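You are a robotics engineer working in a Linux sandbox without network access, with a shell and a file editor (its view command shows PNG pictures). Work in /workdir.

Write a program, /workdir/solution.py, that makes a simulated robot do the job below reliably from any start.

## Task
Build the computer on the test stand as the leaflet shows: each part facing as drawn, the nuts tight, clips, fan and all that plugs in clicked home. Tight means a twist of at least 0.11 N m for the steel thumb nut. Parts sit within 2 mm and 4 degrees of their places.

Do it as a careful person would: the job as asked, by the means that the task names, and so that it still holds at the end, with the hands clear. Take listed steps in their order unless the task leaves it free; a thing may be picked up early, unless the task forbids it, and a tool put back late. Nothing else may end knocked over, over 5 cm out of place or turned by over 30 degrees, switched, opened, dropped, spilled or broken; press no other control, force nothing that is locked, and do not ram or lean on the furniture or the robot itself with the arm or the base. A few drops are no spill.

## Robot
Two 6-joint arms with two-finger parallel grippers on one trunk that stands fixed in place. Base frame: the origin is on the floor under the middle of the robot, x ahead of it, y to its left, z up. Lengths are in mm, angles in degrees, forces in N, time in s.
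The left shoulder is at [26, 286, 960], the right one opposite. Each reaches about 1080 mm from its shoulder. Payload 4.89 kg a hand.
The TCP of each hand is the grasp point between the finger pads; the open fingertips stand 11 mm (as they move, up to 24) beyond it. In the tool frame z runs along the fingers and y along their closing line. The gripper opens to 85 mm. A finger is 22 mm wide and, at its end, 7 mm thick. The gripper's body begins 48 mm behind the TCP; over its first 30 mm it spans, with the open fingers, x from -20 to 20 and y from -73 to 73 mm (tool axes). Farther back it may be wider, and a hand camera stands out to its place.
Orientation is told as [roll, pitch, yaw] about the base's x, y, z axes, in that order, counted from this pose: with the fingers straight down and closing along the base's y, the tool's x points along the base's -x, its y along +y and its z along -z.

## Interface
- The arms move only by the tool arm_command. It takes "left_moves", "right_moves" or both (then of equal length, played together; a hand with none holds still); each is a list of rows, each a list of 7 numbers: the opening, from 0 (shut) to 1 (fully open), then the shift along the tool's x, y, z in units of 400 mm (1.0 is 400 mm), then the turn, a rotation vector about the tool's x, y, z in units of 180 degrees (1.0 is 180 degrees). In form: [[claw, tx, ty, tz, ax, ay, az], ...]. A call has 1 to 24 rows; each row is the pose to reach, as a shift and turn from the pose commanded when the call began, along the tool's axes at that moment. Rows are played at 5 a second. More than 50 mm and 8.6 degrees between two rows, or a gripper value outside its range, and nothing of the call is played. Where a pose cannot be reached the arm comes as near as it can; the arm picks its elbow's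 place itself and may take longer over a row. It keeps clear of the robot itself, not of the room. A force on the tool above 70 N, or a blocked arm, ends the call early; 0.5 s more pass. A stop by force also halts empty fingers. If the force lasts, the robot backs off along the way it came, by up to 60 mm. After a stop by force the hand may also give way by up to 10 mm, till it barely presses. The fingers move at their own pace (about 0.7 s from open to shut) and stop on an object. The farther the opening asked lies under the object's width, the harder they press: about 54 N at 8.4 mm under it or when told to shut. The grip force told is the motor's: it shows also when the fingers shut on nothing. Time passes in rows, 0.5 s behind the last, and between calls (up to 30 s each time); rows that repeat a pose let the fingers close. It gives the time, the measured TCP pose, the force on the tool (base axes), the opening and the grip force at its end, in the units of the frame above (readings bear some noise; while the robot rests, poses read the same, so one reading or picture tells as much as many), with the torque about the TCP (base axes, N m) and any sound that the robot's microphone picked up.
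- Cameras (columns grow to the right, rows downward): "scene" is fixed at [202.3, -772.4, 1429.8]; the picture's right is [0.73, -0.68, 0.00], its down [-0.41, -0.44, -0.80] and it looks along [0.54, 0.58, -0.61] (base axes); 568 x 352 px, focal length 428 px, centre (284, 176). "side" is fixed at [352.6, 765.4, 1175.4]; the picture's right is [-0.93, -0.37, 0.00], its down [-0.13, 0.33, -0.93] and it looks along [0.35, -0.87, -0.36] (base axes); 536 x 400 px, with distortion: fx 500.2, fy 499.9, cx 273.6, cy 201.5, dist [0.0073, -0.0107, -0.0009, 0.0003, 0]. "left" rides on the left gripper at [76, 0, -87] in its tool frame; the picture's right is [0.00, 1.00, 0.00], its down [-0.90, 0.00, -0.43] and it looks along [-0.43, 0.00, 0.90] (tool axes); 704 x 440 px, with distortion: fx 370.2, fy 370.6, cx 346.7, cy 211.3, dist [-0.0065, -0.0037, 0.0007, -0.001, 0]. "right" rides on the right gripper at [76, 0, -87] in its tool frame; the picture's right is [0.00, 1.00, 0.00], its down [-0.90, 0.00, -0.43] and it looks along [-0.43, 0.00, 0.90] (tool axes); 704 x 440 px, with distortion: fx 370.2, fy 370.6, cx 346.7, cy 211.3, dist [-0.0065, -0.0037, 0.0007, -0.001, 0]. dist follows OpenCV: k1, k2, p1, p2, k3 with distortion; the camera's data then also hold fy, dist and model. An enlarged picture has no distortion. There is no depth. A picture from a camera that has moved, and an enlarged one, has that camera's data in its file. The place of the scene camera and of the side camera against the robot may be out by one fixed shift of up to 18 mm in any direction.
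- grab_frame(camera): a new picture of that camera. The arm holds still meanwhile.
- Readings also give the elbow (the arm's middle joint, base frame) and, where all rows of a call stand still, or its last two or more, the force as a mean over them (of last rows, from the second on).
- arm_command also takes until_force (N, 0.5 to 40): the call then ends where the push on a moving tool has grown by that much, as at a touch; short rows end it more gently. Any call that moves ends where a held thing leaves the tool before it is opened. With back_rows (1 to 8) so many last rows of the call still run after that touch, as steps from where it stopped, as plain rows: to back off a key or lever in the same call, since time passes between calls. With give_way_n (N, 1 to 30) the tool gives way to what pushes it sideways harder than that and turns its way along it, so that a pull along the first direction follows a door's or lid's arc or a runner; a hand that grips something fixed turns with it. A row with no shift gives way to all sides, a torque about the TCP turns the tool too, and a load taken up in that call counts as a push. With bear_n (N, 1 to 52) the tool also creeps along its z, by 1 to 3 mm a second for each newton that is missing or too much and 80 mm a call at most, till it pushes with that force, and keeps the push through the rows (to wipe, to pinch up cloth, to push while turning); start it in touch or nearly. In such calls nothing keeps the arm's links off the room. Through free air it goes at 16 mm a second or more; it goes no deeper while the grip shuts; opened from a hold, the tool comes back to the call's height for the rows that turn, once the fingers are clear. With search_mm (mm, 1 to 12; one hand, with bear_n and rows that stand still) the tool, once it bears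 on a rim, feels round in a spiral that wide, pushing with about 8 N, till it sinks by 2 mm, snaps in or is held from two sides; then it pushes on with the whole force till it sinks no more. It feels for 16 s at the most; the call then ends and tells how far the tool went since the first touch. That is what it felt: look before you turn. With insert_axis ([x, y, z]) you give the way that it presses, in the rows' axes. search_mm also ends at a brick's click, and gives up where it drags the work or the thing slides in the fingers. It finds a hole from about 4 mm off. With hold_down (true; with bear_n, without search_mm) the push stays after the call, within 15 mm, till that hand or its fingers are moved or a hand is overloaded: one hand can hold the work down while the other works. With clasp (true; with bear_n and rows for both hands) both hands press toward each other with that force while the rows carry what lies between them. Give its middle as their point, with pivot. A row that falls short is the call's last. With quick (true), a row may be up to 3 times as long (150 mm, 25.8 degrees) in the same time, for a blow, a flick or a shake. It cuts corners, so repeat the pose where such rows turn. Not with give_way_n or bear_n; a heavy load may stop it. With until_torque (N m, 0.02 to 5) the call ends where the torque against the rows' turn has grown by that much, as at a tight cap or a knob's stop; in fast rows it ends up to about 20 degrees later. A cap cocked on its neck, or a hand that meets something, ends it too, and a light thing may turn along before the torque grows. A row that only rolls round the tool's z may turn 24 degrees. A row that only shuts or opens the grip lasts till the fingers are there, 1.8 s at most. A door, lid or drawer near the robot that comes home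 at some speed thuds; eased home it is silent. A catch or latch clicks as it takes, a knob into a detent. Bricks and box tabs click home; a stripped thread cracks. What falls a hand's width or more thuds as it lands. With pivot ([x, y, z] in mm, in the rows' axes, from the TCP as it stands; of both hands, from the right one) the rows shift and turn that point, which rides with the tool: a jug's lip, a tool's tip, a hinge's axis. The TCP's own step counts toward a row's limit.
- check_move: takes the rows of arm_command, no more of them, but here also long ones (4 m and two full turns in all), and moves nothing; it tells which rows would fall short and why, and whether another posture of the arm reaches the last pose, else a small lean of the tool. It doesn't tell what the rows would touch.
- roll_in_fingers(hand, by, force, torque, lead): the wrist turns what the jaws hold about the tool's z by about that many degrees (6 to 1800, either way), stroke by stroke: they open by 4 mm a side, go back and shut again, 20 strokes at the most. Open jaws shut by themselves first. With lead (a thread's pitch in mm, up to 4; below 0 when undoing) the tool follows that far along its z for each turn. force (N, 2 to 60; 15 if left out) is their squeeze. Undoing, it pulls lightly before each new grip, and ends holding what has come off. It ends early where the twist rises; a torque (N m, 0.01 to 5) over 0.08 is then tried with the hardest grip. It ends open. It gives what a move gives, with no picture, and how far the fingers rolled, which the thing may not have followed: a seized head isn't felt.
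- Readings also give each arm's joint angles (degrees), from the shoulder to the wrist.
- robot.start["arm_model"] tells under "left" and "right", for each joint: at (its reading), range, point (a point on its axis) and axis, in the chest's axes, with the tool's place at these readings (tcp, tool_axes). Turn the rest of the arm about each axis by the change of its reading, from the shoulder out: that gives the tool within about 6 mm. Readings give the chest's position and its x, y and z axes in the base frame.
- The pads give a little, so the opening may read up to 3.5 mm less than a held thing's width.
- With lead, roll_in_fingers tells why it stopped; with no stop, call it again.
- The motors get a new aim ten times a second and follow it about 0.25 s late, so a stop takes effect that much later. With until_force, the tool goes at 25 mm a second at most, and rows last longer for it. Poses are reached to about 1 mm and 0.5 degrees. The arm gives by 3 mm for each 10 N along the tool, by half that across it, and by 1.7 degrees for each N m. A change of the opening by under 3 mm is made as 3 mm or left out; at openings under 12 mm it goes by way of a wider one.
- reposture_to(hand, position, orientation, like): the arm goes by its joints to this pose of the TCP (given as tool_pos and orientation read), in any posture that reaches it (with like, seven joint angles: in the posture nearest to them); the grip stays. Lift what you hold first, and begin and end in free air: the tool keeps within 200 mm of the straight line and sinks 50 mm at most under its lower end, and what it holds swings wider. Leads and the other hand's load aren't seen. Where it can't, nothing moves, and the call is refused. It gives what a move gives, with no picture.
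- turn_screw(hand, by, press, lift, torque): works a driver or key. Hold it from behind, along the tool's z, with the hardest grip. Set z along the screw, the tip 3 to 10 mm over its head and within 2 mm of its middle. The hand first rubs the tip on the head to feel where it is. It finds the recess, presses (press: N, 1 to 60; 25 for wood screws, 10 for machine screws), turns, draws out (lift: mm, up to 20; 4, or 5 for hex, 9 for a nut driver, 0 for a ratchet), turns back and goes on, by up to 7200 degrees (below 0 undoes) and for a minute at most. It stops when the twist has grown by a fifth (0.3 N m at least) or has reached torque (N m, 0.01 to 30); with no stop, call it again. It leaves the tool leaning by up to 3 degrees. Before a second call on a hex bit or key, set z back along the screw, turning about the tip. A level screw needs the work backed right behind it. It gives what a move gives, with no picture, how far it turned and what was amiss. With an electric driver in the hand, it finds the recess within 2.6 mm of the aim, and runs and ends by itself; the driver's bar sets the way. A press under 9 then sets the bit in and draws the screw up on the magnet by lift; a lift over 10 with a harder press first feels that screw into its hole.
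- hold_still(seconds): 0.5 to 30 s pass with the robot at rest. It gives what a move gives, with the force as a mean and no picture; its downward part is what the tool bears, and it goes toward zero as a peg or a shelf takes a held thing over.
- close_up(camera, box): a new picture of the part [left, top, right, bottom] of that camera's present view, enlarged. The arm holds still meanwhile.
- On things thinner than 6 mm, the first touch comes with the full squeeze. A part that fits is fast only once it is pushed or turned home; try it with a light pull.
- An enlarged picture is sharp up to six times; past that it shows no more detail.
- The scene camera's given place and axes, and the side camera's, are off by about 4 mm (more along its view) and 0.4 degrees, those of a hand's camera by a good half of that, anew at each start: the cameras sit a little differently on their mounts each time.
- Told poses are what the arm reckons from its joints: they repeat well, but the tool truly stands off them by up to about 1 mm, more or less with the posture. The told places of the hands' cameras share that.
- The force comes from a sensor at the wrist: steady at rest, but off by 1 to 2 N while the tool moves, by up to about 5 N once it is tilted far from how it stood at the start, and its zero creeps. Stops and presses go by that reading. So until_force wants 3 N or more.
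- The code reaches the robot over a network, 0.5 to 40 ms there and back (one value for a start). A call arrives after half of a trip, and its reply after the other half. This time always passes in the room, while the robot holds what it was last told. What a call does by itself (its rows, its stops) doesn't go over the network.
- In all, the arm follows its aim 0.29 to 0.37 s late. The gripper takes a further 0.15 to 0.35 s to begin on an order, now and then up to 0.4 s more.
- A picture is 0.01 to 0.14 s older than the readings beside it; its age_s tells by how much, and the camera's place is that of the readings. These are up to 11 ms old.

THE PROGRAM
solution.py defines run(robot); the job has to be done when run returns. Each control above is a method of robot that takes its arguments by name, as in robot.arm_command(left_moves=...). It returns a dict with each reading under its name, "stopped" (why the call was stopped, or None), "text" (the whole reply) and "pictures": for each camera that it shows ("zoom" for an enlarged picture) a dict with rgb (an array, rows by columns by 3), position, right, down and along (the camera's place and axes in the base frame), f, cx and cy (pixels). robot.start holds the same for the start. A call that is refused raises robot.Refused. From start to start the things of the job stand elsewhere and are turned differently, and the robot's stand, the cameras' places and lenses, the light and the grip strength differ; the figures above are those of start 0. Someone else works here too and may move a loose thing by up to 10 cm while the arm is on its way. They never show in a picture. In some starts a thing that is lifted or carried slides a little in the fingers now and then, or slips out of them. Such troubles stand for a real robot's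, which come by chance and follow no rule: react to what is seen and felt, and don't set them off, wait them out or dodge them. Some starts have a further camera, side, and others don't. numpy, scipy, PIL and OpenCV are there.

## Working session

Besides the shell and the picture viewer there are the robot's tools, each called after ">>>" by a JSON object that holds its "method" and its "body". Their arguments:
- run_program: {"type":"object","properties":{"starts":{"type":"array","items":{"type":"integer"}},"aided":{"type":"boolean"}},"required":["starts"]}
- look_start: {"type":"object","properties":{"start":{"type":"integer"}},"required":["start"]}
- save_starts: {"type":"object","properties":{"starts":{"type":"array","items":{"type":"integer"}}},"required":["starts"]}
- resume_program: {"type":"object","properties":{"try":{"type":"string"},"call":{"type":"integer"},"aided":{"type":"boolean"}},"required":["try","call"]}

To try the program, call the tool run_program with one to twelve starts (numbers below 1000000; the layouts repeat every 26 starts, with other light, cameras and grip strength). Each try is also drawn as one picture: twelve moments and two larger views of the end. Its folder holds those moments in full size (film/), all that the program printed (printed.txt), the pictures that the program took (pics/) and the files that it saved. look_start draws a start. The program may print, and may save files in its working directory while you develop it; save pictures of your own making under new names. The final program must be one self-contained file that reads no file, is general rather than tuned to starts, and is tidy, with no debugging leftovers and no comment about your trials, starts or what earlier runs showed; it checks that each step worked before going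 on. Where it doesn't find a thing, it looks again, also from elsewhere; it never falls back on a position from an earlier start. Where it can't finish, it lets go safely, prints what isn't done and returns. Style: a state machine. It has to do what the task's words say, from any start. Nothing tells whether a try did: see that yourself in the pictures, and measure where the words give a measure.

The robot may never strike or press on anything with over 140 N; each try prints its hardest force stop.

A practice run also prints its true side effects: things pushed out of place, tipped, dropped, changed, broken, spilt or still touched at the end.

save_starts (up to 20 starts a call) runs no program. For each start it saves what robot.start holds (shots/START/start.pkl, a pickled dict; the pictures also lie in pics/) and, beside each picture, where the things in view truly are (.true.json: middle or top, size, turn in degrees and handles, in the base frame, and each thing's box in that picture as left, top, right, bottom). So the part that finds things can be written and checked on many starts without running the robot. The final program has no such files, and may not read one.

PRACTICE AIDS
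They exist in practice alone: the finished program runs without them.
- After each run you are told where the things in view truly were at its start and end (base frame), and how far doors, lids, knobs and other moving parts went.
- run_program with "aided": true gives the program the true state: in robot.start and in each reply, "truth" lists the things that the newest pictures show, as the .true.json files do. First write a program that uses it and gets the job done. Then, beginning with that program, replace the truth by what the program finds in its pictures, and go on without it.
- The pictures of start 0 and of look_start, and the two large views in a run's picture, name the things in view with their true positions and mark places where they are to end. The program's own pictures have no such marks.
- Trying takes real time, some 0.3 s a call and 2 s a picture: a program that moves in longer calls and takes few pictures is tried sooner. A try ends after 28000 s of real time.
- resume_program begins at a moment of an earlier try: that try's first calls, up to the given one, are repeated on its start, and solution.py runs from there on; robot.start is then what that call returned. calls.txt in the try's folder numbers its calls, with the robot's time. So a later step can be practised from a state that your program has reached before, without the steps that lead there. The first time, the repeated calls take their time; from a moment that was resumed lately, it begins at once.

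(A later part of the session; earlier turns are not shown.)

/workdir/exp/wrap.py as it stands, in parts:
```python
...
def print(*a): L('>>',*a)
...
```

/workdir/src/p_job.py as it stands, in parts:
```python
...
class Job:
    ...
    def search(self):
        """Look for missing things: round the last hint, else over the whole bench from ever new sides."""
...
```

```bash
cd /workdir; cat > /tmp/clickf2.py <<'E'
import glob,re,collections
for f in sorted(glob.glob('runs/04*/log.txt')):
    kind=None; out=[]
    for l in open(f):
        m=re.match(r'\[\d+\] (INSERT|PRESS) (.*?) step (\d+)',l)
        if m: kind=m[2] if m[2] in('memory module','graphics card','network card') else None; tag=m[1][0]+m[2][0]+m[3]; fs=[]; clicked=False; continue
        if kind:
            m=re.search(r' at \[(.*?)\] \[.*?\] F \[(.*?)\]',l)
            if m and not clicked: fs.append((float(m[1].split()[2]),float(m[2].split()[2])))
            if 'TXT' in l and ('click' in l or 'snap' in l): clicked=True
            if re.match(r'\[\d+\] (CHECK|RECOVER|TIGHTEN)',l):
                if fs: out.append(f"{tag}:{max(x[1] for x in fs):.0f}@{max(fs,key=lambda x:x[1])[0]}{'' if clicked else 'X'}")
                kind=None
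    print(f.split('/')[1].replace('_start',':'),' '.join(out)[:200])
E
python /tmp/clickf2.py; tools/lg 042_start5 338 392 110 | grep " at \|snap"
```

```text
040:34 Im11:28@4.3 Im12:41@4.7 In14:29@1.2 Ig15:28@1.1
040:36 Im11:47@4.7X Pm11:47@4.7 Im12:30@4.6 In14:30@1.0 Ig15:27@0.7
040:37 Im11:30@3.5 Im12:47@4.0X Pm12:27@4.5 Pm12:55@0.3X Pm12:55@0.3X Im12:49@0.4X Pm12:54@-0.2X Pm12:54@-0.3X Pm12:55@-0.0X Im12:41@1.0 In14:41@0.8 Ig15:27@1.4
040:39 Im11:45@3.7 Im12:14@6.3X Im12:15@9.8X Im12:50@4.0X Pm12:39@4.4 Pm12:57@-0.1X Pm12:57@-0.2X Im12:14@6.0X Im12:15@11.0X Im12:15@10.3X Im12:37@4.3 In14:42@0.8 Ig15:29@0.6
040:40 Im11:20@3.7 Im12:50@3.9X Pm12:47@4.6 Pm12:56@-0.5X Pm12:56@-0.7X Im12:50@3.8X Pm12:47@4.3 In14:42@0.8 Ig15:26@0.5
040:41 Im11:42@4.0 Im12:29@4.9 In14:35@1.1 Ig15:28@1.6
040:43 Im11:43@4.1 Im12:44@4.1 In14:38@0.8 Ig15:43@0.9
040:44 Im11:31@3.7 Im12:43@4.5 In14:39@0.9 Ig15:28@1.1
040:45 
040:46 Im11:30@3.1 Im12:21@3.9 In14:46@-0.1X Pn14:39@0.0 Ig15:32@-0.0
041:42 Im11:48@3.2 Im12:58@1.0X Pm12:58@4.3X Pm12:56@3.9X Pm12:41@3.9 Im12:57@3.0X Pm12:58@4.1X Pm12:41@4.0 Im12:32@3.8 In14:37@0.9 Ig15:32@0.3
041:47 Im11:37@3.8 Im12:36@4.1 In14:30@1.0 Ig15:42@-0.4
041:48 Im11:53@3.3 Im12:38@3.9 In14:35@1.8 Ig15:38@-1.1
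041:49 Im11:41@4.3 Im12:23@4.7 In14:38@1.4 Ig15:35@0.1
041:50 Im11:31@3.3 Im12:49@3.7 In14:41@1.6 Ig15:35@1.0
041:51 Im11:38@4.2 Im12:45@4.4 In14:44@1.2 Ig15:39@1.2
041:52 Im11:36@4.2 Im12:44@5.2 In14:28@1.3 Ig15:30@1.5
041:53 Im11:44@4.1 Im12:24@4.1 In14:37@0.8 Ig15:31@1.1
041:55 
041:57 Im11:50@3.6
042:1 
042:12 Im3:48@1.1 Pm4:25@-5.3X Im4:44@4.5 In6:37@0.6 Ig7:35@1.2
042:16 
042:19 Im3:38@3.9 Pm4:25@2.6 Im4:43@4.7 In6:41@1.3 Ig7:34@0.9
042:24 
042:3 Im3:55@0.2X Pm3:14@4.1 Im4:54@4.1 In6:24@1.2 Ig7:37@0.1
042:5 Im3:58@3.4X Pm3:55@4.8X Pm3:39@4.7 Im3:57@3.2X Pm3:55@4.8X Pm3:56@4.4 Im3:58@4.5X Pm3:55@4.7X Pm3:54@4.4X Pm3:27@4.7 Im3:58@4.6X Pm3:56@4.7X Pm3:55@4.6X Pm3:39@5.0 Im4:47@5.0 In6:47@0.5 Ig7:29@1.4
042:6 
042:7 Im3:52@4.7X Pm3:54@4.3X Pm3:54@4.2X Pm3:54@4.1X Im3:56@3.8X Pm3:54@4.4X Pm3:54@4.5X Pm3:54@4.3X Im3:57@4.3X Pm3:54@4.5X Pm3:54@4.2X Pm3:45@4.1 Im4:52@4.1 In6:30@0.5 Ig7:31@0.5
042:9 Im3:29@4.9 Im4:53@1.3X In6:33@1.7 Ig7:38@0.9
[338]      at [ 0.2  0.  12.1] [-0.1  0.2 -0.2] F [-1.5  0.7  7.7] 
[339]      at [0.1 0.1 7.8] [ 0.2  0.1 -0.2] F [-0.7  2.3  5.5] 
[340]      at [0.2 0.  6.3] [ 0.1  0.5 -0.2] F [ 1.1  2.4 11.5] 
[341]      at [0.1 0.1 5.5] [ 0.2  0.2 -0.2] F [-2.3  2.7 12.9] 
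[350]      at [-0.1  0.2  5.5] [-0.   0.2 -0.2] F [-1.6  0.3 10.5] 
[351]      at [-0.1  0.1  5.3] [ 0.1 -0.  -0.2] F [-2.3  1.8 14.5] 
[352]      at [-0.2  0.1  5. ] [ 0.1 -0.2 -0.2] F [-1.9  1.5 21. ] 
[353]      at [-0.4  0.   4.6] [ 0.1 -0.3 -0.2] F [-3.2  1.1 25.9] 
[354]      at [-0.4  0.   4.4] [-0.  -0.3 -0.2] F [-1.7  1.4 24.4] 
[355]      at [-0.3  0.   4.2] [-0.  -0.1 -0.1] F [-5.1  0.8 30.8] 
[356]      at [-0.1 -0.2  3.9] [-0.  -0.  -0.1] F [-4.5  0.1 35.9] 
[357]      at [-0.2 -0.3  3.8] [ 0.1 -0.1 -0.1] F [-5.3  1.3 43.2] 
[358]      at [-0.2 -0.4  3.6] [ 0.1 -0.2  0. ] F [-7.   0.6 50.1] 
[359]      at [-0.2 -0.2  3.4] [-0.3 -0.2 -0.1] F [-5.4  0.  54.4] 
[360]      at [-0.1  0.   3.4] [-0.3 -0.2 -0.1] F [-7.4 -0.8 58.5] 
[373]      at [0.6 0.2 5. ] [ 0.2 -0.2 -0. ] F [ 0.1  1.2 15.8] 
[374]      at [0.6 0.3 4.9] [ 0.  -0.1 -0. ] F [ 0.2  0.2 27.6] 
[375]      at [0.6 0.3 4.8] [ 0.  -0.1 -0. ] F [-2.1 -0.2 38. ] 
[376]      at [0.6 0.3 4.8] [ 0.  0. -0.] F [-0.8  0.4 46.5] 
[377]      at [0.6 0.2 4.8] [ 0.  0. -0.] F [-3.1  0.2 55.4] 
[388]      at [-0.4  0.3  4.9] [ 0.2 -0.1  0. ] F [-2.   1.6 16.9] 
[389]      at [-0.3  0.2  4.8] [-0.1  0.1  0. ] F [-2.4  0.7 28.5] 
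[390]      at [-0.3  0.   4.7] [-0.1  0.   0. ] F [-5.8  0.2 39.3] 
[391] TXT heard: snap
[391]      at [-0.2 -0.7  0.1] [-0.4  0.2  0.1] F [-4.  -0.8 39.7] 
```

```bash
cd /workdir && ls && wc -l src/*.py && cat cfg.py && nproc && free -g && df -h /workdir | tail -1
```

```text
cfg.py
exp
old
pics
runs
shots
solution.py
src
start0
tools
v
   136 src/a_geom.py
    76 src/b_kin.py
   140 src/c_solid.py
   236 src/d_models.py
   300 src/e_fit.py
    85 src/f_clear.py
   245 src/g_kinds.py
   219 src/h_detect.py
   301 src/i_scene.py
   184 src/j_arm.py
   105 src/k_travel.py
    31 src/l_calib.py
   393 src/m_plan.py
   162 src/n_crew.py
   337 src/o_hands.py
   275 src/p_job.py
  3225 total
stop_step=99
pre='drops.py'
early=[0,1,2,5,6,7,8,9,10]
late=[0,1,7,11,12,13,14,15,16,17,18]
steps={3:late,5:late,6:early,7:late,16:early,19:late,24:early,9:late,1:early,12:late}
2
               total        used        free      shared  buff/cache   available
Mem:               3           0           3           0           0           3
Swap:              0           0           0
/dev/vda        252G  7.1G   75G   9% /
```

```bash
cd /workdir && cat src/p_job.py
```

```text
# ----------------------------------------------------------------------------
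# The job, as a state machine.
# ----------------------------------------------------------------------------

MOST_SETBACKS = 24
MOST_INSERTIONS = 3

# Ever wider searches of the whole bench: the views' tilt and turn, and the shift of their places.
SEARCHES = [(22, 60, 50), (22, -60, -50), (38, 0, 75)]


class State(enum.Enum):
    CALIBRATE = enum.auto()
    SURVEY = enum.auto()
    CHOOSE = enum.auto()
    SEARCH = enum.auto()
    LOCATE = enum.auto()
    NUDGE = enum.auto()
    PICK = enum.auto()
    CARRY = enum.auto()
    PASS_OVER = enum.auto()
    PUT_DOWN = enum.auto()
    INSERT = enum.auto()
    PRESS = enum.auto()
    TIGHTEN = enum.auto()
    CHECK = enum.auto()
    RECOVER = enum.auto()
    FINISH = enum.auto()
    DONE = enum.auto()


class Job:
    """Goes through the leaflet's steps.  Each state is the method of its name and gives the next state."""

    def __init__(self, robot):
        self.robot = robot
        self.arms = [Arm(robot, "left"), Arm(robot, "right")]
        self.crew = self.scene = None
        self.step = 0
        self.thing = self.way = self.hint = None
        self.aside = self.clicked = self.unseated = False
        self.setbacks = self.searches = self.insertions = self.presses = 0

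    def run(self, state=State.CALIBRATE):
        while state is not State.DONE:
            try:
                state = getattr(self, state.name.lower())()
            except (Trouble, self.robot.Refused) as trouble:
                print(f"{state.name.lower()}: {trouble}")
                self.setbacks += 1
                state = State.DONE if state is State.FINISH else State.FINISH if self.setbacks > MOST_SETBACKS else State.RECOVER

    @property
    def kind(self):
        return STEPS[self.step][0]

    @property
    def base(self):
        """What the present step's part goes onto."""
        return self.scene.stand if self.kind is BOARD else self.scene.of_kind(BOARD)[0]

    @property
    def seat(self):
        return self.base.pose @ STEPS[self.step][1]

    def _found_again(self, thing):
        """Whether a close look confirms a thing; the longer the search, the less is asked.  A doubtful thing gets two grasps."""
        spent = thing.score < SURE and len(thing.failed_grasps) >= 2
        return not spent and self.crew.locate(thing, CRISP - 0.06 * self.searches)

    def _lose(self, thing, place):
        """Forget a thing that is not where it was thought to be, and look for it round a place."""
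        self.scene.things.remove(thing)
        if thing.score < SURE:
            self.scene.false_sightings.append((thing.kind, thing.centre))
        self.thing, self.hint = None, place if thing.score >= SURE or len(self.scene.false_sightings) < 5 else None
        return State.SEARCH

    def _enters_seat(self, sideways, height, turn):
        """Whether the part stands in its seat so that a push may take it home."""
        return sideways < 2.5 and turn < 10 and height < self.kind.entry

    def _unseat(self):
        """Take the part that failed in its seat for a loose thing again."""
        self.thing.seat, self.thing.exact, self.presses, self.unseated = None, False, 0, True
        raise Trouble(f"the {self.kind.name} is not in its seat")

    def calibrate(self):
        stand = look_for_stand(self.arms, vec(-40, -5, 30) + 12 * (self.setbacks % 3 - 1) * bool(self.setbacks))
        if stand is None:
            raise Trouble("the test stand is not in sight")
        self.scene = Scene(stand)
        crew = Crew(self.arms, self.scene)
        crew.calibrate_cameras()
        self.crew = crew
        return State.SURVEY

    def survey(self):
        middle = self.scene.stand.pose[:3, 3] + 10 * EZ
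        sights = self.crew.survey(0, 0, 0) + self.crew.sweep([middle], 30, 0, 255)
        self.scene.discover(sights, [BOARD] + FIXTURES + PARTS[1:])
        self.scene.discover(sights, PARTS, True)
        self.scene.find_pedestal(sights)
        return State.CHOOSE

    def choose(self):
        """Pick the thing to deal with: all parts have to be known, and the seat free, before the mainboard covers the stand."""
        if self.step == len(STEPS) or self.setbacks > MOST_SETBACKS:
            return State.FINISH
        loose = [thing for thing in self.scene.things if thing.loose]
        wanted = PARTS if self.kind is BOARD and self.searches < 2 else [self.kind]
        parts = [thing for thing in loose if thing.kind is self.kind]
        doubtful = [thing for thing in loose if thing.score < SURE and not thing.exact and thing.kind in wanted]
        if doubtful:
            self.thing = doubtful[0]
            return State.CHOOSE if self._found_again(self.thing) else self._lose(self.thing, self.thing.centre)
        if not parts or (wanted is PARTS and any(self.scene.missing(kind) for kind in PARTS)):
            return State.SEARCH
        part = min(parts, key=lambda thing: length(thing.centre - self.seat[:3, 3])
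                   + 200 * (len(thing.failed_grasps) + thing.stuck + (thing.score < SURE)))
        low, high = self.kind.shape.low - 14, self.kind.shape.high + 14
        floor = self.base.pose[2, 3] - self.seat[2, 3]
        room = Boxes.at([((low[0], high[0]), (low[1], high[1]), (floor + 1, high[2] + 40))], self.seat)
        self.thing = (self.scene.loose_in(room, part) + [part])[0]
        self.aside = self.thing is not part
        return State.LOCATE

    def search(self):
        """Look for missing things: round the last hint, else over the whole bench from ever new sides."""
        if self.hint is not None:
            place, self.hint = self.hint * (1, 1, 0) + (self.scene.level + 6) * EZ, None
            sights = self.crew.sweep([place], 18, 70, 290) + self.crew.sweep([place], 18, -70, 290)
        elif self.searches < len(SEARCHES):
            sights = self.crew.survey(*SEARCHES[self.searches])
            self.searches += 1
            self.scene.false_sightings.clear()
        else:
            print(f"no {self.kind.name} was found")
            return State.FINISH
        self.scene.discover(sights, FIXTURES + PARTS, True)
        return State.CHOOSE

    def locate(self):
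        """Find the chosen thing exactly, and a way to take it up; what lies on it or too near goes aside first."""
        thing, planner = self.thing, self.crew.planner
        if not self._found_again(thing):
            self.setbacks += thing.score >= SURE
            return self._lose(thing, thing.centre)
        if thing.kind is self.kind is not NUT and not self.unseated and self._enters_seat(*self.kind.offset(thing.pose, self.seat)):
            thing.pose = thing.seat = self.seat
            self.way, self.clicked = None, False
            return State.CHECK
        cover = self.scene.lying_on(thing)
        if not cover:
            self.way = None if self.aside else planner.way_to_turn(thing) or planner.way_to_seat(thing, self.seat)
            self.way = self.way or planner.way_aside(thing)
            if self.way:
                return State.PICK if self.way.grasp else State.NUDGE
            thing.stuck = True
        self.setbacks += 1
        self.thing, self.aside = cover or self.scene.nearest_loose(thing), True
        if not self.thing or self.setbacks > MOST_SETBACKS:
            raise Trouble(f"no hand gets at the {thing.kind.name}")
        return State.LOCATE

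    def nudge(self):
        self.setbacks += 1
        self.crew.nudge(self.way, self.thing)
        self.scene.unstick()
        return State.CHOOSE

    def pick(self):
        self.crew.pick(self.way)
        self.insertions, self.unseated = 0, False
        return State.CARRY

    def carry(self):
        """Decide where the held thing goes: into its seat, to the other hand, or down on the bench."""
        arm, planner = self.crew.holder, self.crew.planner
        if self.aside or self.insertions >= MOST_INSERTIONS:
            self.way = planner.way_down(arm, arm.grasp, self.thing.pose, None if self.aside else self.seat)
        else:
            self.way = planner.way_on(arm, self.seat)
        if not self.way:
            raise Trouble(f"there is no free spot for the {self.thing.kind.name}")
        return State.INSERT if self.way.seats else State.PUT_DOWN if self.way.arm is arm else State.PASS_OVER

    def pass_over(self):
        self.insertions += 1
        self.crew.pass_over(self.way)
        self.insertions -= 1
        return State.CARRY

    def put_down(self):
        self.crew.put_down(self.way)
        self.setbacks += not self.aside
        self.scene.unstick()
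        return State.CHOOSE

    def insert(self):
        self.insertions += 1
        self.hint = self.thing.centre if self.kind is BOARD else None
        self.clicked = self.crew.insert(self.way, self.base)
        self.thing.pose = self.thing.seat = self.seat
        return State.TIGHTEN if self.kind is NUT else State.CHECK

    def press(self):
        self.presses += 1
        self.clicked = self.crew.press(self.thing, self.base)
        self.way = None
        return State.CHECK

    def tighten(self):
        self.presses += 1
        self.way = self.crew.tighten(self.thing, self.base)
        self.clicked = True
        return State.CHECK

    def check(self):
        """See that the part sits in its seat, from where the hand is and, in doubt, from two sides."""
        needs_click = (self.kind.clicks or self.kind is NUT) and not self.clicked
        for arm in (self.way.arm, None) if self.way else (None,):
            sideways, height, turn = self.crew.seat_error(self.thing, self.base, arm)
            home = sideways < 1.6 and height < (2.5 if self.clicked and self.kind.clicks else 1.2) and turn < 3
            if home:
                break
        if home and (not needs_click or (self.presses >= 2 and height < 0.5 and self.kind is not NUT)):
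            print(f"{self.kind.name} fitted")
            self.step += 1
            self.thing = None
            self.setbacks = self.searches = self.presses = 0
            self.scene.unstick()
            return State.CHOOSE if self.hint is None else State.SEARCH
        latched_askew = self.kind.clicks and self.clicked and height < 1
        if self._enters_seat(sideways, height, turn) and not latched_askew and self.presses < (6 if self.kind is NUT else 3):
            return State.TIGHTEN if self.kind is NUT else State.PRESS
        return self._unseat()

    def recover(self):
        """Get the hands clear and find out what they hold."""
        if not self.crew:
            return State.CALIBRATE
        for arm in sorted(self.arms, key=lambda arm: bool(arm.grasp)):
            arm.aim = arm.pose
            if arm.grasp:
                arm.draw_back(EZ, 10 + arm.grasp.thing.kind.entry)
            elif arm.asked < FULL_OPENING:
                arm.let_go(min(max(arm.asked, arm.opening + 6), FULL_OPENING))
        arm = self.crew.holder
        if arm and self.crew.still_holds(arm):
            return State.CARRY
        if arm:
            place, arm.grasp = apply(arm.held_pose, self.thing.kind.shape.centre), None
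            return self._lose(self.thing, place)
        if self.thing and self.thing.seat is not None:
            self.way, self.clicked = None, self.clicked and self.kind is not NUT
            return State.CHECK
        return State.CHOOSE if len(self.scene.things) > 2 else State.SURVEY

    def finish(self):
        """Lay down what is still held, take the hands clear and tell what is not done."""
        if self.step < len(STEPS):
            print("not done: " + ", ".join(kind.name for kind, _ in STEPS[self.step:]))
        arm = self.crew and self.crew.holder
        if arm:
            self.crew.lay_off(arm)
        for arm in self.arms if self.crew else ():
            self.crew.park(arm)
        return State.DONE


def run(robot):
    Job(robot).run()
```

```bash
cd /workdir && cat src/g_kinds.py
```

```text
# ----------------------------------------------------------------------------
# Kinds of things: how they lie, how they can be held, and where they go.
# ----------------------------------------------------------------------------

ROUND = 12
BITES = np.array([2.2, 3.2, 4.5, 5.8, 7.2, 8.6, 10.5, 13.0, 16.0, 20.0, 25.0])
SIDE_STEPS = np.array([-34.0, -26, -19, -13, -8, -5, -2.5, 0, 2.5, 5, 8, 13, 19, 26, 34])


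class Grasps:
    """Tool poses in a part's frame, each with the width held, a cost and the number of its group of likes.

    Exact grasps lay the pads flat on two faces, so that the part keeps its pose as they shut.
    """

    def __init__(self, tools, widths, costs, groups, exact=True):
        self.tools, self.widths, self.costs, self.groups, self.exact = tools, widths, costs, groups, exact

    @staticmethod
    def single(tool, width):
        return Grasps(tool[None], vec(width), vec(0), np.zeros(1, int))

    @staticmethod
    def either_way(rows, exact=True):
        """From rows of (tool, width, cost, what makes it like others), with the hand either way round."""
        groups = {}
        rows = [(tool @ spin, width, cost, groups.setdefault((like, flip), len(groups)))
                for tool, width, cost, like in rows for flip, spin in enumerate(pose(rotation=yaws(2)))]
        return Grasps(*map(np.array, zip(*rows)), exact) if rows else None


def rough_grasps(shape, placed):
    """Pinches across a thing as it lies, with level pads that may stand askew to its sides; or None."""
    points, middle = apply(placed, shape.wire), apply(placed, shape.centre)
    low, high = points[:, 2].min(), points[:, 2].max()
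    sides = [heading(axis) for axis in placed[:3, :3].T if abs(axis[2]) < 0.8]
    shifts = [shift for shift in (0, 5, -5, 11, -11, 18, -18, 28, -28, 40, -40) if abs(shift) < 0.8 * shape.radius]
    rows = []
    for side, skew, lean in itertools.product(sides, (0, 8, -8, 16, -16, 24, -24), range(-50, 51, 10)):
        axes = rot(EZ, side + skew + 90) @ rot(EY, lean) @ FINGERS_DOWN
        for shift, height in itertools.product(shifts, {low + 1.2, max(low + 1.2, high - 7), max(low + 1.2, high - 14)}):
            tips = middle * (1, 1, 0) + shift * direction(side + skew + 90) + EZ * (height + 11 * abs(axes[2, 0]))
            local = (points - tips) @ axes
            maybe, surely = (local[(np.abs(local[:, 0]) < half) & (local[:, 2] < depth)] for half, depth in ((12, 0.5), (9, -2)))
            if len(surely) < 8:
                continue
            ends = surely[:, 1].min(), surely[:, 1].max()
            contacts = np.array([surely[np.abs(surely[:, 1] - end) < 0.8].mean(0) for end in ends])
            width, doubt = np.ptp(maybe[:, 1]), np.ptp(maybe[:, 1]) - np.ptp(ends)
            slant = length((contacts[1] - contacts[0]) * (1, 0, 1)) / max(np.ptp(ends), 1)
            lever = length((tips + axes @ contacts.mean(0) - middle)[:2])
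            if 8 < width < 78 and doubt < 5 and slant < 0.45:
                tool = pose(tips + axes @ (0, maybe[:, 1].min() + width / 2, -fingertip_reach(width)), axes)
                cost = 8 + abs(skew) / 6 + doubt + 6 * slant + lever / 8 + 8 / -contacts[:, 2].max()
                rows.append((inverse(placed) @ tool, 2.0 * math.ceil(width / 2), cost, (side, skew, lean)))
    return Grasps.either_way(rows, exact=False)


def nudges(shape, placed, on_top):
    """Shut fingertips ready to move a thing that lies over the origin along x: behind it to push, or on its top to drag."""
    points = apply(placed, shape.wire)
    rear, height = points[np.abs(points[:, 1]) < 17, 0].min(), points[:, 2].max()
    farthest = points[length(points[:, :2]).argmax()] * (1, 1, 0)
    rows = []
    for tilt, azimuth, roll in itertools.product((0, 12, 24, 34, 44), range(0, 360, 30), range(0, 180, 30)):
        axes = rot(direction(azimuth), tilt) @ rot(EZ, roll) @ FINGERS_DOWN
        (x_ahead, y_ahead, z_ahead), (x_aside, _, _), (x_up, y_up, z_up) = axes
        lowest_edge, raised = 6 * np.clip(3 * x_up, -1, 1), 11 * abs(x_up) + 9 * abs(y_up)
        overhang = height * max(z_ahead / z_up, 0)
        if on_top:
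            corner = lowest_edge * axes[:, 0] + 6 * np.clip(3 * y_up, -1, 1) * axes[:, 1]
            choices = [((corner + share * farthest) * (1, 1, 0) + (height - 1 + raised) * EZ, 8 + tilt / 4 + 20 * abs(share))
                       for share in (0, 0.35, -0.35)]
        else:
            choices = [(vec(rear - 2.5 - 11 * abs(x_ahead) - 12 * abs(y_ahead) - overhang, lowest_edge * x_aside, 0.5 + raised),
                        8 * (1 - abs(y_ahead)) + 12 * abs(x_up) + overhang / 2)]
        for tips, cost in choices * bool(tilt or not azimuth):
            rows.append((pose(tips - axes[:, 2] * fingertip_reach(0), axes), 0.0, cost, len(rows)))
    return Grasps.either_way(rows, exact=False)


class Grip:
    """Two opposite faces of a part: a box, and the axis along which the fingers close on it.

    spare is a span along z that the fingers leave free for the other hand.
    """

    def __init__(self, axis, xs, ys, zs, cost=0.0, spare=None):
        self.index, self.spans, self.cost = "xyz".index(axis), np.array([xs, ys, zs], float), cost
        self.spare = [(square(40), square(40), spare)] if spare else []
        self.width = float(np.ptp(self.spans[self.index]))

    def _face_points(self):
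        marks = [np.linspace(low, high, 1 if k == self.index else max(2, int((high - low) / 1.5) + 1))
                 for k, (low, high) in enumerate(self.spans)]
        points = np.array(list(itertools.product(*marks)))
        points[:, self.index] = self.spans[self.index].mean()
        return points

    def placements(self, shape, heavy):
        """Ways to lay the pads on the faces, as rows of Grasps without the group's number."""
        closing, middle, points = np.eye(3)[self.index], self.spans.mean(1), self._face_points()
        for angle in range(0, 360, 10):
            axes = frame_zy(rot(closing, angle) @ np.roll(closing, 1), closing)
            across, _, along = ((points - middle) @ axes).T
            for side in SIDE_STEPS:
                under = np.abs(across - side) < 9.5
                if not under.any():
                    continue
                tips = along[under].min() + BITES
                touch = under & (along < tips[:, None] - 0.3)
                share = touch / touch.sum(1, keepdims=True)
                contacts = share @ points
                spread = np.sqrt(np.maximum(share @ length(points) ** 2 - length(contacts) ** 2, 0.1))
                lever = length((contacts - shape.centre) * (1 - closing))
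                costs = (self.cost + 12 / BITES + 10 / spread + ((share @ across - side) / 5) ** 2
                         + lever / (8 if heavy else 25) + 0.1 * np.maximum(tips - along[under].max() - 7, 0))
                for k in np.flatnonzero((costs < 14) & (tips < along[under].max() + 12)):
                    place = middle + axes @ (side, 0, tips[k] - fingertip_reach(self.width))
                    yield pose(place, axes), costs[k], (angle, round(side / 9))

    def room(self, shape, tools):
        """Whether the hand at each tool pose touches the part nowhere but on the two faces."""
        spans = finger_spans(self.width + 5, self.width + 0.7) + body_spans(self.width + 0.7)[:3]
        return Boxes.at(spans, tools).gaps(Boxes.at(list(shape.hull) + self.spare, np.eye(4)), 0.1) > 0


class Kind:
    """What is known of a kind of thing.

    turns is its symmetry about z; ups are the sides that usually lie up, and other_ups those that may after a fall;
    cell is the grain, in mm, at which it is searched; faint makes up for edges that hardly show;
    entry is how deep it goes into its seat, and drop how far short of that the fingers may let it go.
    """

    def __init__(self, name, shape, grips=(), count=1, turns=1, ups=(EZ,), other_ups=(), cell=2, faint=1.0,
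                 entry=6.0, clicks=True, drop=0.0):
        self.name, self.shape, self.grips, self.count, self.turns = name, shape, grips, count, turns
        self.ups, self.other_ups, self.cell, self.faint = ups, other_ups, cell, faint
        self.entry, self.clicks, self.drop = entry, clicks, drop
        self.symmetries = pose(rotation=yaws(turns))

    def grasps(self):
        rows = []
        for number, grip in enumerate(self.grips):
            found = list(grip.placements(self.shape, heavy=self.shape.radius > 100))
            fitting = itertools.compress(found, grip.room(self.shape, np.array([tool for tool, _, _ in found])))
            rows += [(tool, grip.width, cost, (number, like)) for tool, cost, like in fitting]
        return Grasps.either_way(rows)

    def side_up(self, placed):
        """The direction, in its own frame, that is up once the thing has settled from a pose."""
        if self.turns == ROUND and abs(placed[2, 2]) < 0.7:
            return unit(placed[2, :3] * (1, 1, 0))
        sides = [like @ side for like in yaws(self.turns) for side in self.ups + self.other_ups + (-EZ,) * (self.turns == ROUND)]
        return max(sides, key=lambda side: placed[2, :3] @ side)

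    def likelihood(self, placed):
        """Less than 1 for a side up that is rare."""
        if self is NUT:
            return 1.0 if abs(placed[2, 2]) > 0.6 else 0.6
        return 1.0 if self.turns == ROUND or max(placed[2, :3] @ up for up in self.ups) > 0.64 else 0.8

    def offset(self, placed, seat):
        """How a pose stands off a seat: (sideways, height, turn)."""
        shift = placed[:3, 3] - seat[:3, 3]
        turns = angle_between(placed[:3, 2], seat[:3, 2]) if self.turns == ROUND else distance(placed @ self.symmetries, seat)[1]
        return length(shift[:2]), shift[2], np.min(turns)

    def equals(self, placed):
        """All poses that mean the same; a round thing is first rolled so that its y axis is level."""
        if self.turns == ROUND and abs(placed[2, 2]) < 0.97:
            placed = pose(placed[:3, 3], frame_zy(placed[:3, 2], np.cross(EZ, placed[:3, 2])))
        return placed @ self.symmetries


def card_kind(name, shape, plug, thickness_grips):
    ends, top = (shape.low[0], shape.high[0]), shape.high[2] - 0.2
    grips = thickness_grips + [Grip("z", square(plug), square(2), (0, top), 1.5)]
    if ends[1] - ends[0] < 78:
        grips.append(Grip("x", ends, square(2), (6.1, top), 0.5))
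    return Kind(name, shape, grips, ups=(EY, EZ), other_ups=(-EY,))


BOARD = Kind("mainboard", board_shape(), [Grip(axis, about(25, 22.1), about(-13, 22), (3, 17.2)) for axis in "xy"],
             cell=4, entry=10.1, clicks=False)
NUT = Kind("thumb nut", nut_shape(), [Grip("y", square(3), square(16), (0, 10)), Grip("z", square(12), square(12), (0, 10), 4)],
           count=4, turns=ROUND, other_ups=(EX,), cell=1, entry=7.7, clicks=False, drop=3.5)
PROCESSOR = Kind("processor", processor_shape(), [Grip("x", square(37.5), square(33), (0, 2.4)),
                                                  Grip("y", square(33), square(37.5), (0, 2.4)),
                                                  Grip("x", square(33.1), square(33), (1.7, 4.6), 3),
                                                  Grip("y", square(33), square(33.1), (1.7, 4.6), 3)],
                 other_ups=(-EZ,), faint=1.7, entry=3.5, clicks=False, drop=1.5)
STICK = Kind("storage stick", stick_shape(), [Grip("y", square(80), square(22.1), (0, 9.7)),
                                              Grip("x", square(80), square(22.1), (0, 6.9), 4)],
             other_ups=(-EZ, EY, -EY), entry=3.6)
COOLER = Kind("cooler", cooler_shape(), [Grip("y", square(58), square(58.1), (3, 32)),
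                                         Grip("x", square(58.1), square(58), (6.7, 32), 0.5)],
              turns=2, other_ups=(-EZ, EY), entry=16.0, clicks=False)
CLIP = Kind("cooler clip", clip_shape(), [Grip("y", square(1), square(13), (0, 33)), Grip("z", square(8), square(8), (0, 34), 3)],
            count=2, turns=ROUND, ups=(EX,), other_ups=(EZ, -EZ), entry=12.9)
FAN = Kind("fan", fan_shape(), [Grip("y", square(50), square(50.1), (0, 15))], turns=4, other_ups=(-EZ, EX), entry=4.1)
MEMORY = Kind("memory module", memory_shape(), [Grip("x", square(6.35), square(133), (5.9, 31)),
                                                Grip("z", square(2), square(133), (0, 31), 3)],
              count=2, other_ups=(EX, -EX), faint=1.5, entry=15.5)
POWER = Kind("power module", power_shape(), [Grip("y", (-4, 2), square(52.2), (6.1, 38)),
                                             Grip("x", (-3.1, 4.95), square(44), (15, 35)),
                                             Grip("z", (-3.1, -1.1), square(50), (0, 38), 2)],
             ups=(EX,), other_ups=(-EX, EZ))
NETWORK = card_kind("network card", network_shape(), 26, [Grip("y", (-33, 35), square(2), (33.6, 43.5)),
                                                          Grip("y", (-14, 35), (-2.6, 1), (10, 43.5), 1.5)])
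GRAPHICS = card_kind("graphics card", graphics_shape(), 80, [Grip("y", (-55, 56), (-5.1, 1), (10, 53.2)),
                                                             Grip("y", (-13, 29), (-12, 1), (10, 51.6))])
DIAGNOSTIC = card_kind("diagnostic card", diagnostic_shape(), 40, [Grip("y", (-33, -1), square(2), (10, 39.5)),
                                                                   Grip("y", (0, 26), (-5, 1), (17.7, 35.4))])
BEEPER = Kind("beeper", beeper_shape(), [Grip("y", square(1), square(12.5), (6.1, 17.4)),
                                         Grip("y", square(1), square(12.5), (6.1, 8.7), -4, spare=(10.5, 18)),
                                         Grip("y", square(1), square(12.5), (12.7, 17.4), -3, spare=(0, 12.7)),
                                         Grip("z", square(4), square(4), (0, 17.4), 3)],
              turns=ROUND, ups=(EX,), other_ups=(EZ, -EZ), cell=1)
CELL = Kind("coin cell", cell_shape(), [Grip("y", square(14), square(4.4), about(19.7, 14)),
                                        Grip("x", square(14.1), square(6.1), (5.7, 10.3)),
                                        Grip("x", square(20.8), square(4), about(19.7, 2.5))],
            turns=2, other_ups=(EY, unit(vec(1, 0, 0.25))), cell=1, faint=1.2)

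STAND = Kind("test stand", stand_shape(), cell=4)
RACK = Kind("rack", rack_shape(), cell=4)
BLOCK = Kind("block", block_shape(), cell=4)
REST = Kind("board rest", rest_shape(), turns=2, cell=4)
PEDESTAL = Kind("pedestal", pedestal_shape(), turns=4)
LEAFLET = Kind("leaflet", leaflet_shape())

FIXTURES = [RACK, BLOCK, REST]
PARTS = [BOARD, GRAPHICS, NETWORK, DIAGNOSTIC, COOLER, FAN, MEMORY, POWER, STICK, PROCESSOR, CLIP, CELL, BEEPER, NUT]
LEAFLET_BY_STAND = pose((-5, 122, 0), rot(EX, 59.6))

# The leaflet's steps, each with its seat: the mainboard's in the stand's frame, all others in the board's.
STEPS = [(kind, pose((*place, height))) for kind, places, height in (
    (BOARD, [(0, 0)], 18 + BOARD_THICKNESS), (NUT, BOARD_HOLES, 0.0), (PROCESSOR, [PROCESSOR_AT], 3.9), (STICK, [STICK_AT], 1.8),
    (COOLER, [PROCESSOR_AT], 8.95), (CLIP, STUDS_AT, 15.05), (FAN, [PROCESSOR_AT], 41.0), (MEMORY, MEMORY_AT, 0.6),
    (POWER, [POWER_AT], 0.6), (NETWORK, [NETWORK_AT], 0.6), (GRAPHICS, [GRAPHICS_AT], 0.6), (DIAGNOSTIC, [DIAGNOSTIC_AT], 0.6),
    (BEEPER, [BEEPER_AT], 0.6), (CELL, [CELL_AT], 0.8)) for place in places]
```

```bash
cd /workdir && cat src/h_detect.py
```

```text
# ----------------------------------------------------------------------------
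# Finding things: templates are tried on the view from above, and the best places are fitted.
# ----------------------------------------------------------------------------

EDGE_BINS = 8
UNSEEN = 0.45


class Template:
    """What a kind shows from above with one side up: patches of colour and edges, as probe points."""

    def __init__(self, kind, up):
        shape, size = kind.shape, 110
        self.rest = shape.resting(up)
        grain = shape.radius / 50
        above = View(np.zeros((size, size, 3), np.uint8), 5000 / grain, (54.5, 54.5), pose(EZ * 5000, np.diag([1, -1, -1])), 1.0)
        pixels = np.indices((size, size), float).reshape(2, -1).T
        depth, owner, colours, _ = trace([(shape, self.rest)], above, pixels)
        points = above.position + above.rays(pixels) * np.where(owner == 0, depth, 5000)[:, None]
        broad, thin = [], []
        for colour in np.unique(colours[owner == 0], axis=0):
            mask = np.all(colours == colour, axis=1).reshape(size, size)
            cells = mask.sum() * (grain / kind.cell) ** 2
            patch = np.random.default_rng(0).permutation(points[mask.ravel()])[:int(np.clip(math.sqrt(cells), 4, 16))]
            if cells > 10:
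                width = 2 * (ndimage.distance_transform_edt(mask).max() - 0.5) * grain
                (broad if width > 1.4 * kind.cell else thin).append((tuple(colour), patch, cells))
        telling = max(broad + thin, key=lambda patch: length(colour_features(patch[0])[1:]))
        mostly_broad = sum(cells for _, _, cells in broad) > 2.3 * sum(cells for _, _, cells in thin)
        self.patches = broad + [patch for patch in thin if patch is telling or not mostly_broad]
        edges = EdgeSamples(shape, self.rest, above, 0.1)
        chosen = np.searchsorted(np.cumsum(edges.clear) / edges.clear.sum(), (np.arange(32) + 0.5) / 32)
        self.edge_headings = np.degrees(np.arctan2(-edges.across[chosen, 1], edges.across[chosen, 0]))
        self.probes = np.concatenate([patch for _, patch, _ in self.patches] + [edges.points[chosen]])
        self.sizes = np.array([len(patch) for _, patch, _ in self.patches] + [len(chosen)])
        self.radius = float(length(points[owner == 0, :2]).max())
        turns = kind.turns if abs(up[2]) > 0.5 else 1
        count = 1 if turns == ROUND else math.ceil(2 * math.pi * self.radius / turns / (1.6 * kind.cell))
        self.yaws = np.arange(count) * 360.0 / turns / count


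@functools.lru_cache(maxsize=None)
def template_of(kind, up):
    return Template(kind, vec(*up))


class TopView:
    """A view laid on a level plane round a point, with maps of where each colour and each edge direction shows."""

    def __init__(self, view, middle, radius, rim, cell, shows):
        self.view, self.cell, self.level = view, cell, middle[2]
        self.size = 2 * int((1.1 * (radius + rim) + 10) / cell) + 1
        self.corner = middle[:2] - cell * (self.size // 2)
        rows, columns = np.indices((self.size, self.size))
        self.places = self.corner + cell * np.stack([columns, rows], -1)
        points = np.dstack([self.places, np.full(rows.shape, self.level)])
        pixels, depth = view.project(points)
        self.seen = view.holds(pixels, 1) & (depth > 20) & ~view.behind_fingers(pixels)
        stride = int(np.clip(round(0.5 * cell * view.scale_at(middle)), 1, 4))
        self.features = view.sample(pixels, stride)
        self.edges = self._edge_maps(0.03 + 2 * view.grain(stride))
        self.any_edge = functools.reduce(np.maximum, self.edges) * self.seen
        self.wanted = self.seen & (length(self.places - middle[:2]) < radius) & shows(view, points)
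        self._colours = {}

    def _widened(self, values):
        values = cv2.dilate(np.where(self.seen, values, UNSEEN).astype(np.float32), np.ones((3, 3)))
        return cv2.blur(values, (2, 2), anchor=(0, 0)) / 2 + cv2.blur(values, (2, 2), anchor=(1, 1)) / 2

    def _edge_maps(self, floor):
        gx, gy = (cv2.Sobel(self.features, cv2.CV_32F, *order, scale=0.25) for order in ((1, 0), (0, 1)))
        xx, xy, yy = dot(gx, gx)[..., 0], dot(gx, gy)[..., 0], dot(gy, gy)[..., 0]
        strength = (xx + yy) / (xx + yy + (2 * floor) ** 2)
        double = np.arctan2(2 * xy, xx - yy)
        return [self._widened(strength * np.maximum(np.cos(double - np.float32(2 * np.pi * k / EDGE_BINS)), 0))
                for k in range(EDGE_BINS)]

    def colour(self, colour):
        if colour not in self._colours:
            expected = expected_features(vec(*colour), EZ).astype(np.float32)
            self._colours[colour] = self._widened(colour_match(self.features, expected))
        return self._colours[colour]

    def _seeds(self, template):
        """The cells round which all of a template's colours, and edges, show in about the right amounts."""
        window = (2 * int(template.radius / self.cell) + 1,) * 2
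        amounts = [cv2.boxFilter(np.maximum(self.colour(colour) - UNSEEN, 0), -1, window, normalize=False) / (0.55 * cells)
                   for colour, _, cells in template.patches]
        shares = np.minimum(amounts + [cv2.blur(self.any_edge, window) / 0.25], 1)
        return self.places[(shares.prod(0) > 0.25) & self.wanted]

    def _values(self, template, seeds, probes, every=1):
        """For some of the probes, each yaw (or every second) and each seed, the value of the probe's map."""
        eye, angles = self.view.position, template.yaws[::every]
        points = template.probes[probes]
        grow = ((eye[2] - self.level) / (eye[2] - self.level - points[:, 2]))[:, None, None]
        starts = np.rint((eye[:2] + (seeds - eye[:2]) * grow - self.corner) / self.cell)
        offsets = points[:, None, :1] * direction(angles) + points[:, None, 1:2] * direction(angles + 90)
        patch_layers = np.repeat(EDGE_BINS + np.arange(len(template.patches)), template.sizes[:-1])
        bins = np.rint((template.edge_headings[:, None] + angles) * EDGE_BINS / 180) % EDGE_BINS
        layers = np.vstack([np.tile(patch_layers[:, None], len(angles)), bins])[probes]
        steps = np.rint(offsets * grow / self.cell) @ (1, self.size, 0) + layers * self.size ** 2
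        maps = np.array(self.edges + [self.colour(colour) for colour, _, _ in template.patches])
        return maps.take(steps.astype(np.intp)[:, :, None] + (starts @ (1, self.size)).astype(np.intp)[:, None], mode="clip")

    def matches(self, template, count):
        """The best places of a template, as (score, pose)."""
        seeds, probes = self._seeds(template), np.arange(len(template.probes))
        most = max(80, 6000 // len(template.yaws))
        if len(seeds) > most:
            pieces = np.array_split(seeds, math.ceil(len(seeds) / (4 * most)))
            rough = np.concatenate([self._values(template, piece, probes[::3], 2).sum(0).max(0) for piece in pieces])
            seeds = seeds[np.argsort(-rough)[:most]]
        if not len(seeds):
            return []
        means = np.array([part.mean(0) for part in np.split(self._values(template, seeds, probes), np.cumsum(template.sizes)[:-1])])
        scores = (means[-1] * np.exp(np.average(np.log(0.05 + 0.95 * means[:-1]), 0, template.sizes[:-1]))).T
        best, found = scores.max(1), []
        while len(found) < count and best.max() > 0.15:
            k = best.argmax()
            found.append((best[k], pose((*seeds[k], self.level), rot(EZ, template.yaws[scores[k].argmax()])) @ template.rest))
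            best[length(seeds - seeds[k]) < max(0.35 * template.radius, 10)] = 0
        return found


def candidates(kinds, sights, all_ups=False, shows=lambda view, points: True):
    """Template matches for each kind, the best first, as (score, pose, view).

    Sights are (view, middle, radius); shows tells which points are worth searching in a view.
    """
    found = {kind: [] for kind in kinds}
    for view, middle, radius in sights:
        for cell in {kind.cell for kind in kinds}:
            alike = [kind for kind in kinds if kind.cell == cell]
            top = TopView(view, middle, radius, max(kind.shape.radius for kind in alike), cell, shows)
            for kind in alike:
                for up in kind.ups + kind.other_ups * all_ups:
                    found[kind] += [(*match, view) for match in top.matches(template_of(kind, tuple(up)), 3 * kind.count)]
    return {kind: sorted(matches, key=lambda match: -match[0]) for kind, matches in found.items()}


def best_views(views, point, count=3):
    """The views that show a point largest, and well inside the picture."""
    rated = []
    for view in views:
        pixel, depth = view.project(point)
        if depth > 20 and view.holds(pixel, 12) and not view.behind_fingers(pixel):
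            rated.append((view.scale_at(point) * unit(view.position - point)[2] ** 2, view))
    return [view for _, view in sorted(rated, key=lambda item: -item[0])[:count]]


def judge(kind, placed, views, others):
    """How well a placed thing explains the views, from 0 to about 1."""
    edges = edge_quality(kind.shape, placed, views, others, budget=200, tolerance=0.5)[0]
    return kind.faint * edges * colour_quality(kind.shape, placed, views, others)


def spun(kind, placed, spin):
    """A pose turned about the thing's middle by a rotation given in its own frame."""
    return placed @ pose(kind.shape.centre - spin @ kind.shape.centre, spin)


def look_alikes(kind, placed):
    """The other ways round that have nearly the outline of a pose."""
    spins = [rot(axis, 180) for axis in (EX, EY, EZ)[:0 if kind is NUT else 1 if kind.turns > 1 else 3]]
    return [spun(kind, placed, spin) for spin in spins + [rot(EZ, 90), rot(EZ, -90)] * (kind is PROCESSOR)]


def near_misses(kind, placed):
    """The poses that a fit may have just missed: levelled, and shifted by one fin."""
    level = spun(kind, placed, rot_between(kind.side_up(placed), placed[2, :3]))
    pitch = EX * 3.55 if kind is COOLER else EY * 4 if kind is STICK else None
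    return [level] + ([] if pitch is None else [level @ pose(pitch), level @ pose(-pitch)])


def refine(kind, start, views, others, reach, thorough=False):
    """Fit a kind to views from a rough pose, trying the other ways round, too.  Gives (score, pose)."""
    lean, budget, finest = 12 if kind.grips else 0.3, 250 if thorough else 120, 0.6 if thorough else 1.0

    def rated(placed):
        return judge(kind, placed, views, others) * kind.likelihood(placed), placed

    def fitted(placed, within):
        prior = placed, stiffness((3 * within, 3 * within, 12 if kind.grips else 1), (lean, lean, 10))
        return rated(fit_shape(kind.shape, placed, views, within, prior, others, budget=budget, finest=finest).pose)

    def best_of(results):
        return max(results, key=lambda result: result[0])

    best = fitted(start, reach)
    if best[0] > 0.08:
        rivals = sorted(map(rated, look_alikes(kind, best[1])), key=lambda result: -result[0])[:1 + thorough]
        best = best_of([best] + [fitted(placed, 2) for score, placed in rivals if score > 0.6 * best[0]])
        best = best_of([best] + [fitted(placed, 2.5) for placed in near_misses(kind, best[1]) * thorough])
    return best


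def nut_way_round(placed, axis):
    """A nut's pose with its top toward an axis: its two faces look alike."""
    return placed if placed[:3, 2] @ axis >= 0 else spun(NUT, placed, rot(EY, 180))


def hole_contrasts(placed, views):
    """For a clip's two ends, how much darker the middle is than the rim; not a number for an end that does not show."""
    ring, contrasts = direction(np.arange(0, 360, 30)), []
    for height, outward in ((0, -EZ), (34, EZ)):
        view = min(views, key=lambda v: angle_between(placed[:3, :3] @ outward, v.position - placed[:3, 3]))
        middle, rim = (np.median(view.sample(view.project(apply(placed, ring * radius + EZ * height))[0])[:, 0]) for radius in (1.3, 4.3))
        shows = angle_between(placed[:3, :3] @ outward, view.position - placed[:3, 3]) < 72
        contrasts.append(rim - middle if shows else np.nan)
    return vec(*contrasts)


def clip_way_round(placed, views):
    """A clip's pose with its hole at the end that shows one."""
    lower, upper = np.nan_to_num(hole_contrasts(placed, views), nan=0.15)
    return placed if lower >= upper else spun(CLIP, placed, rot(EX, 180))
```

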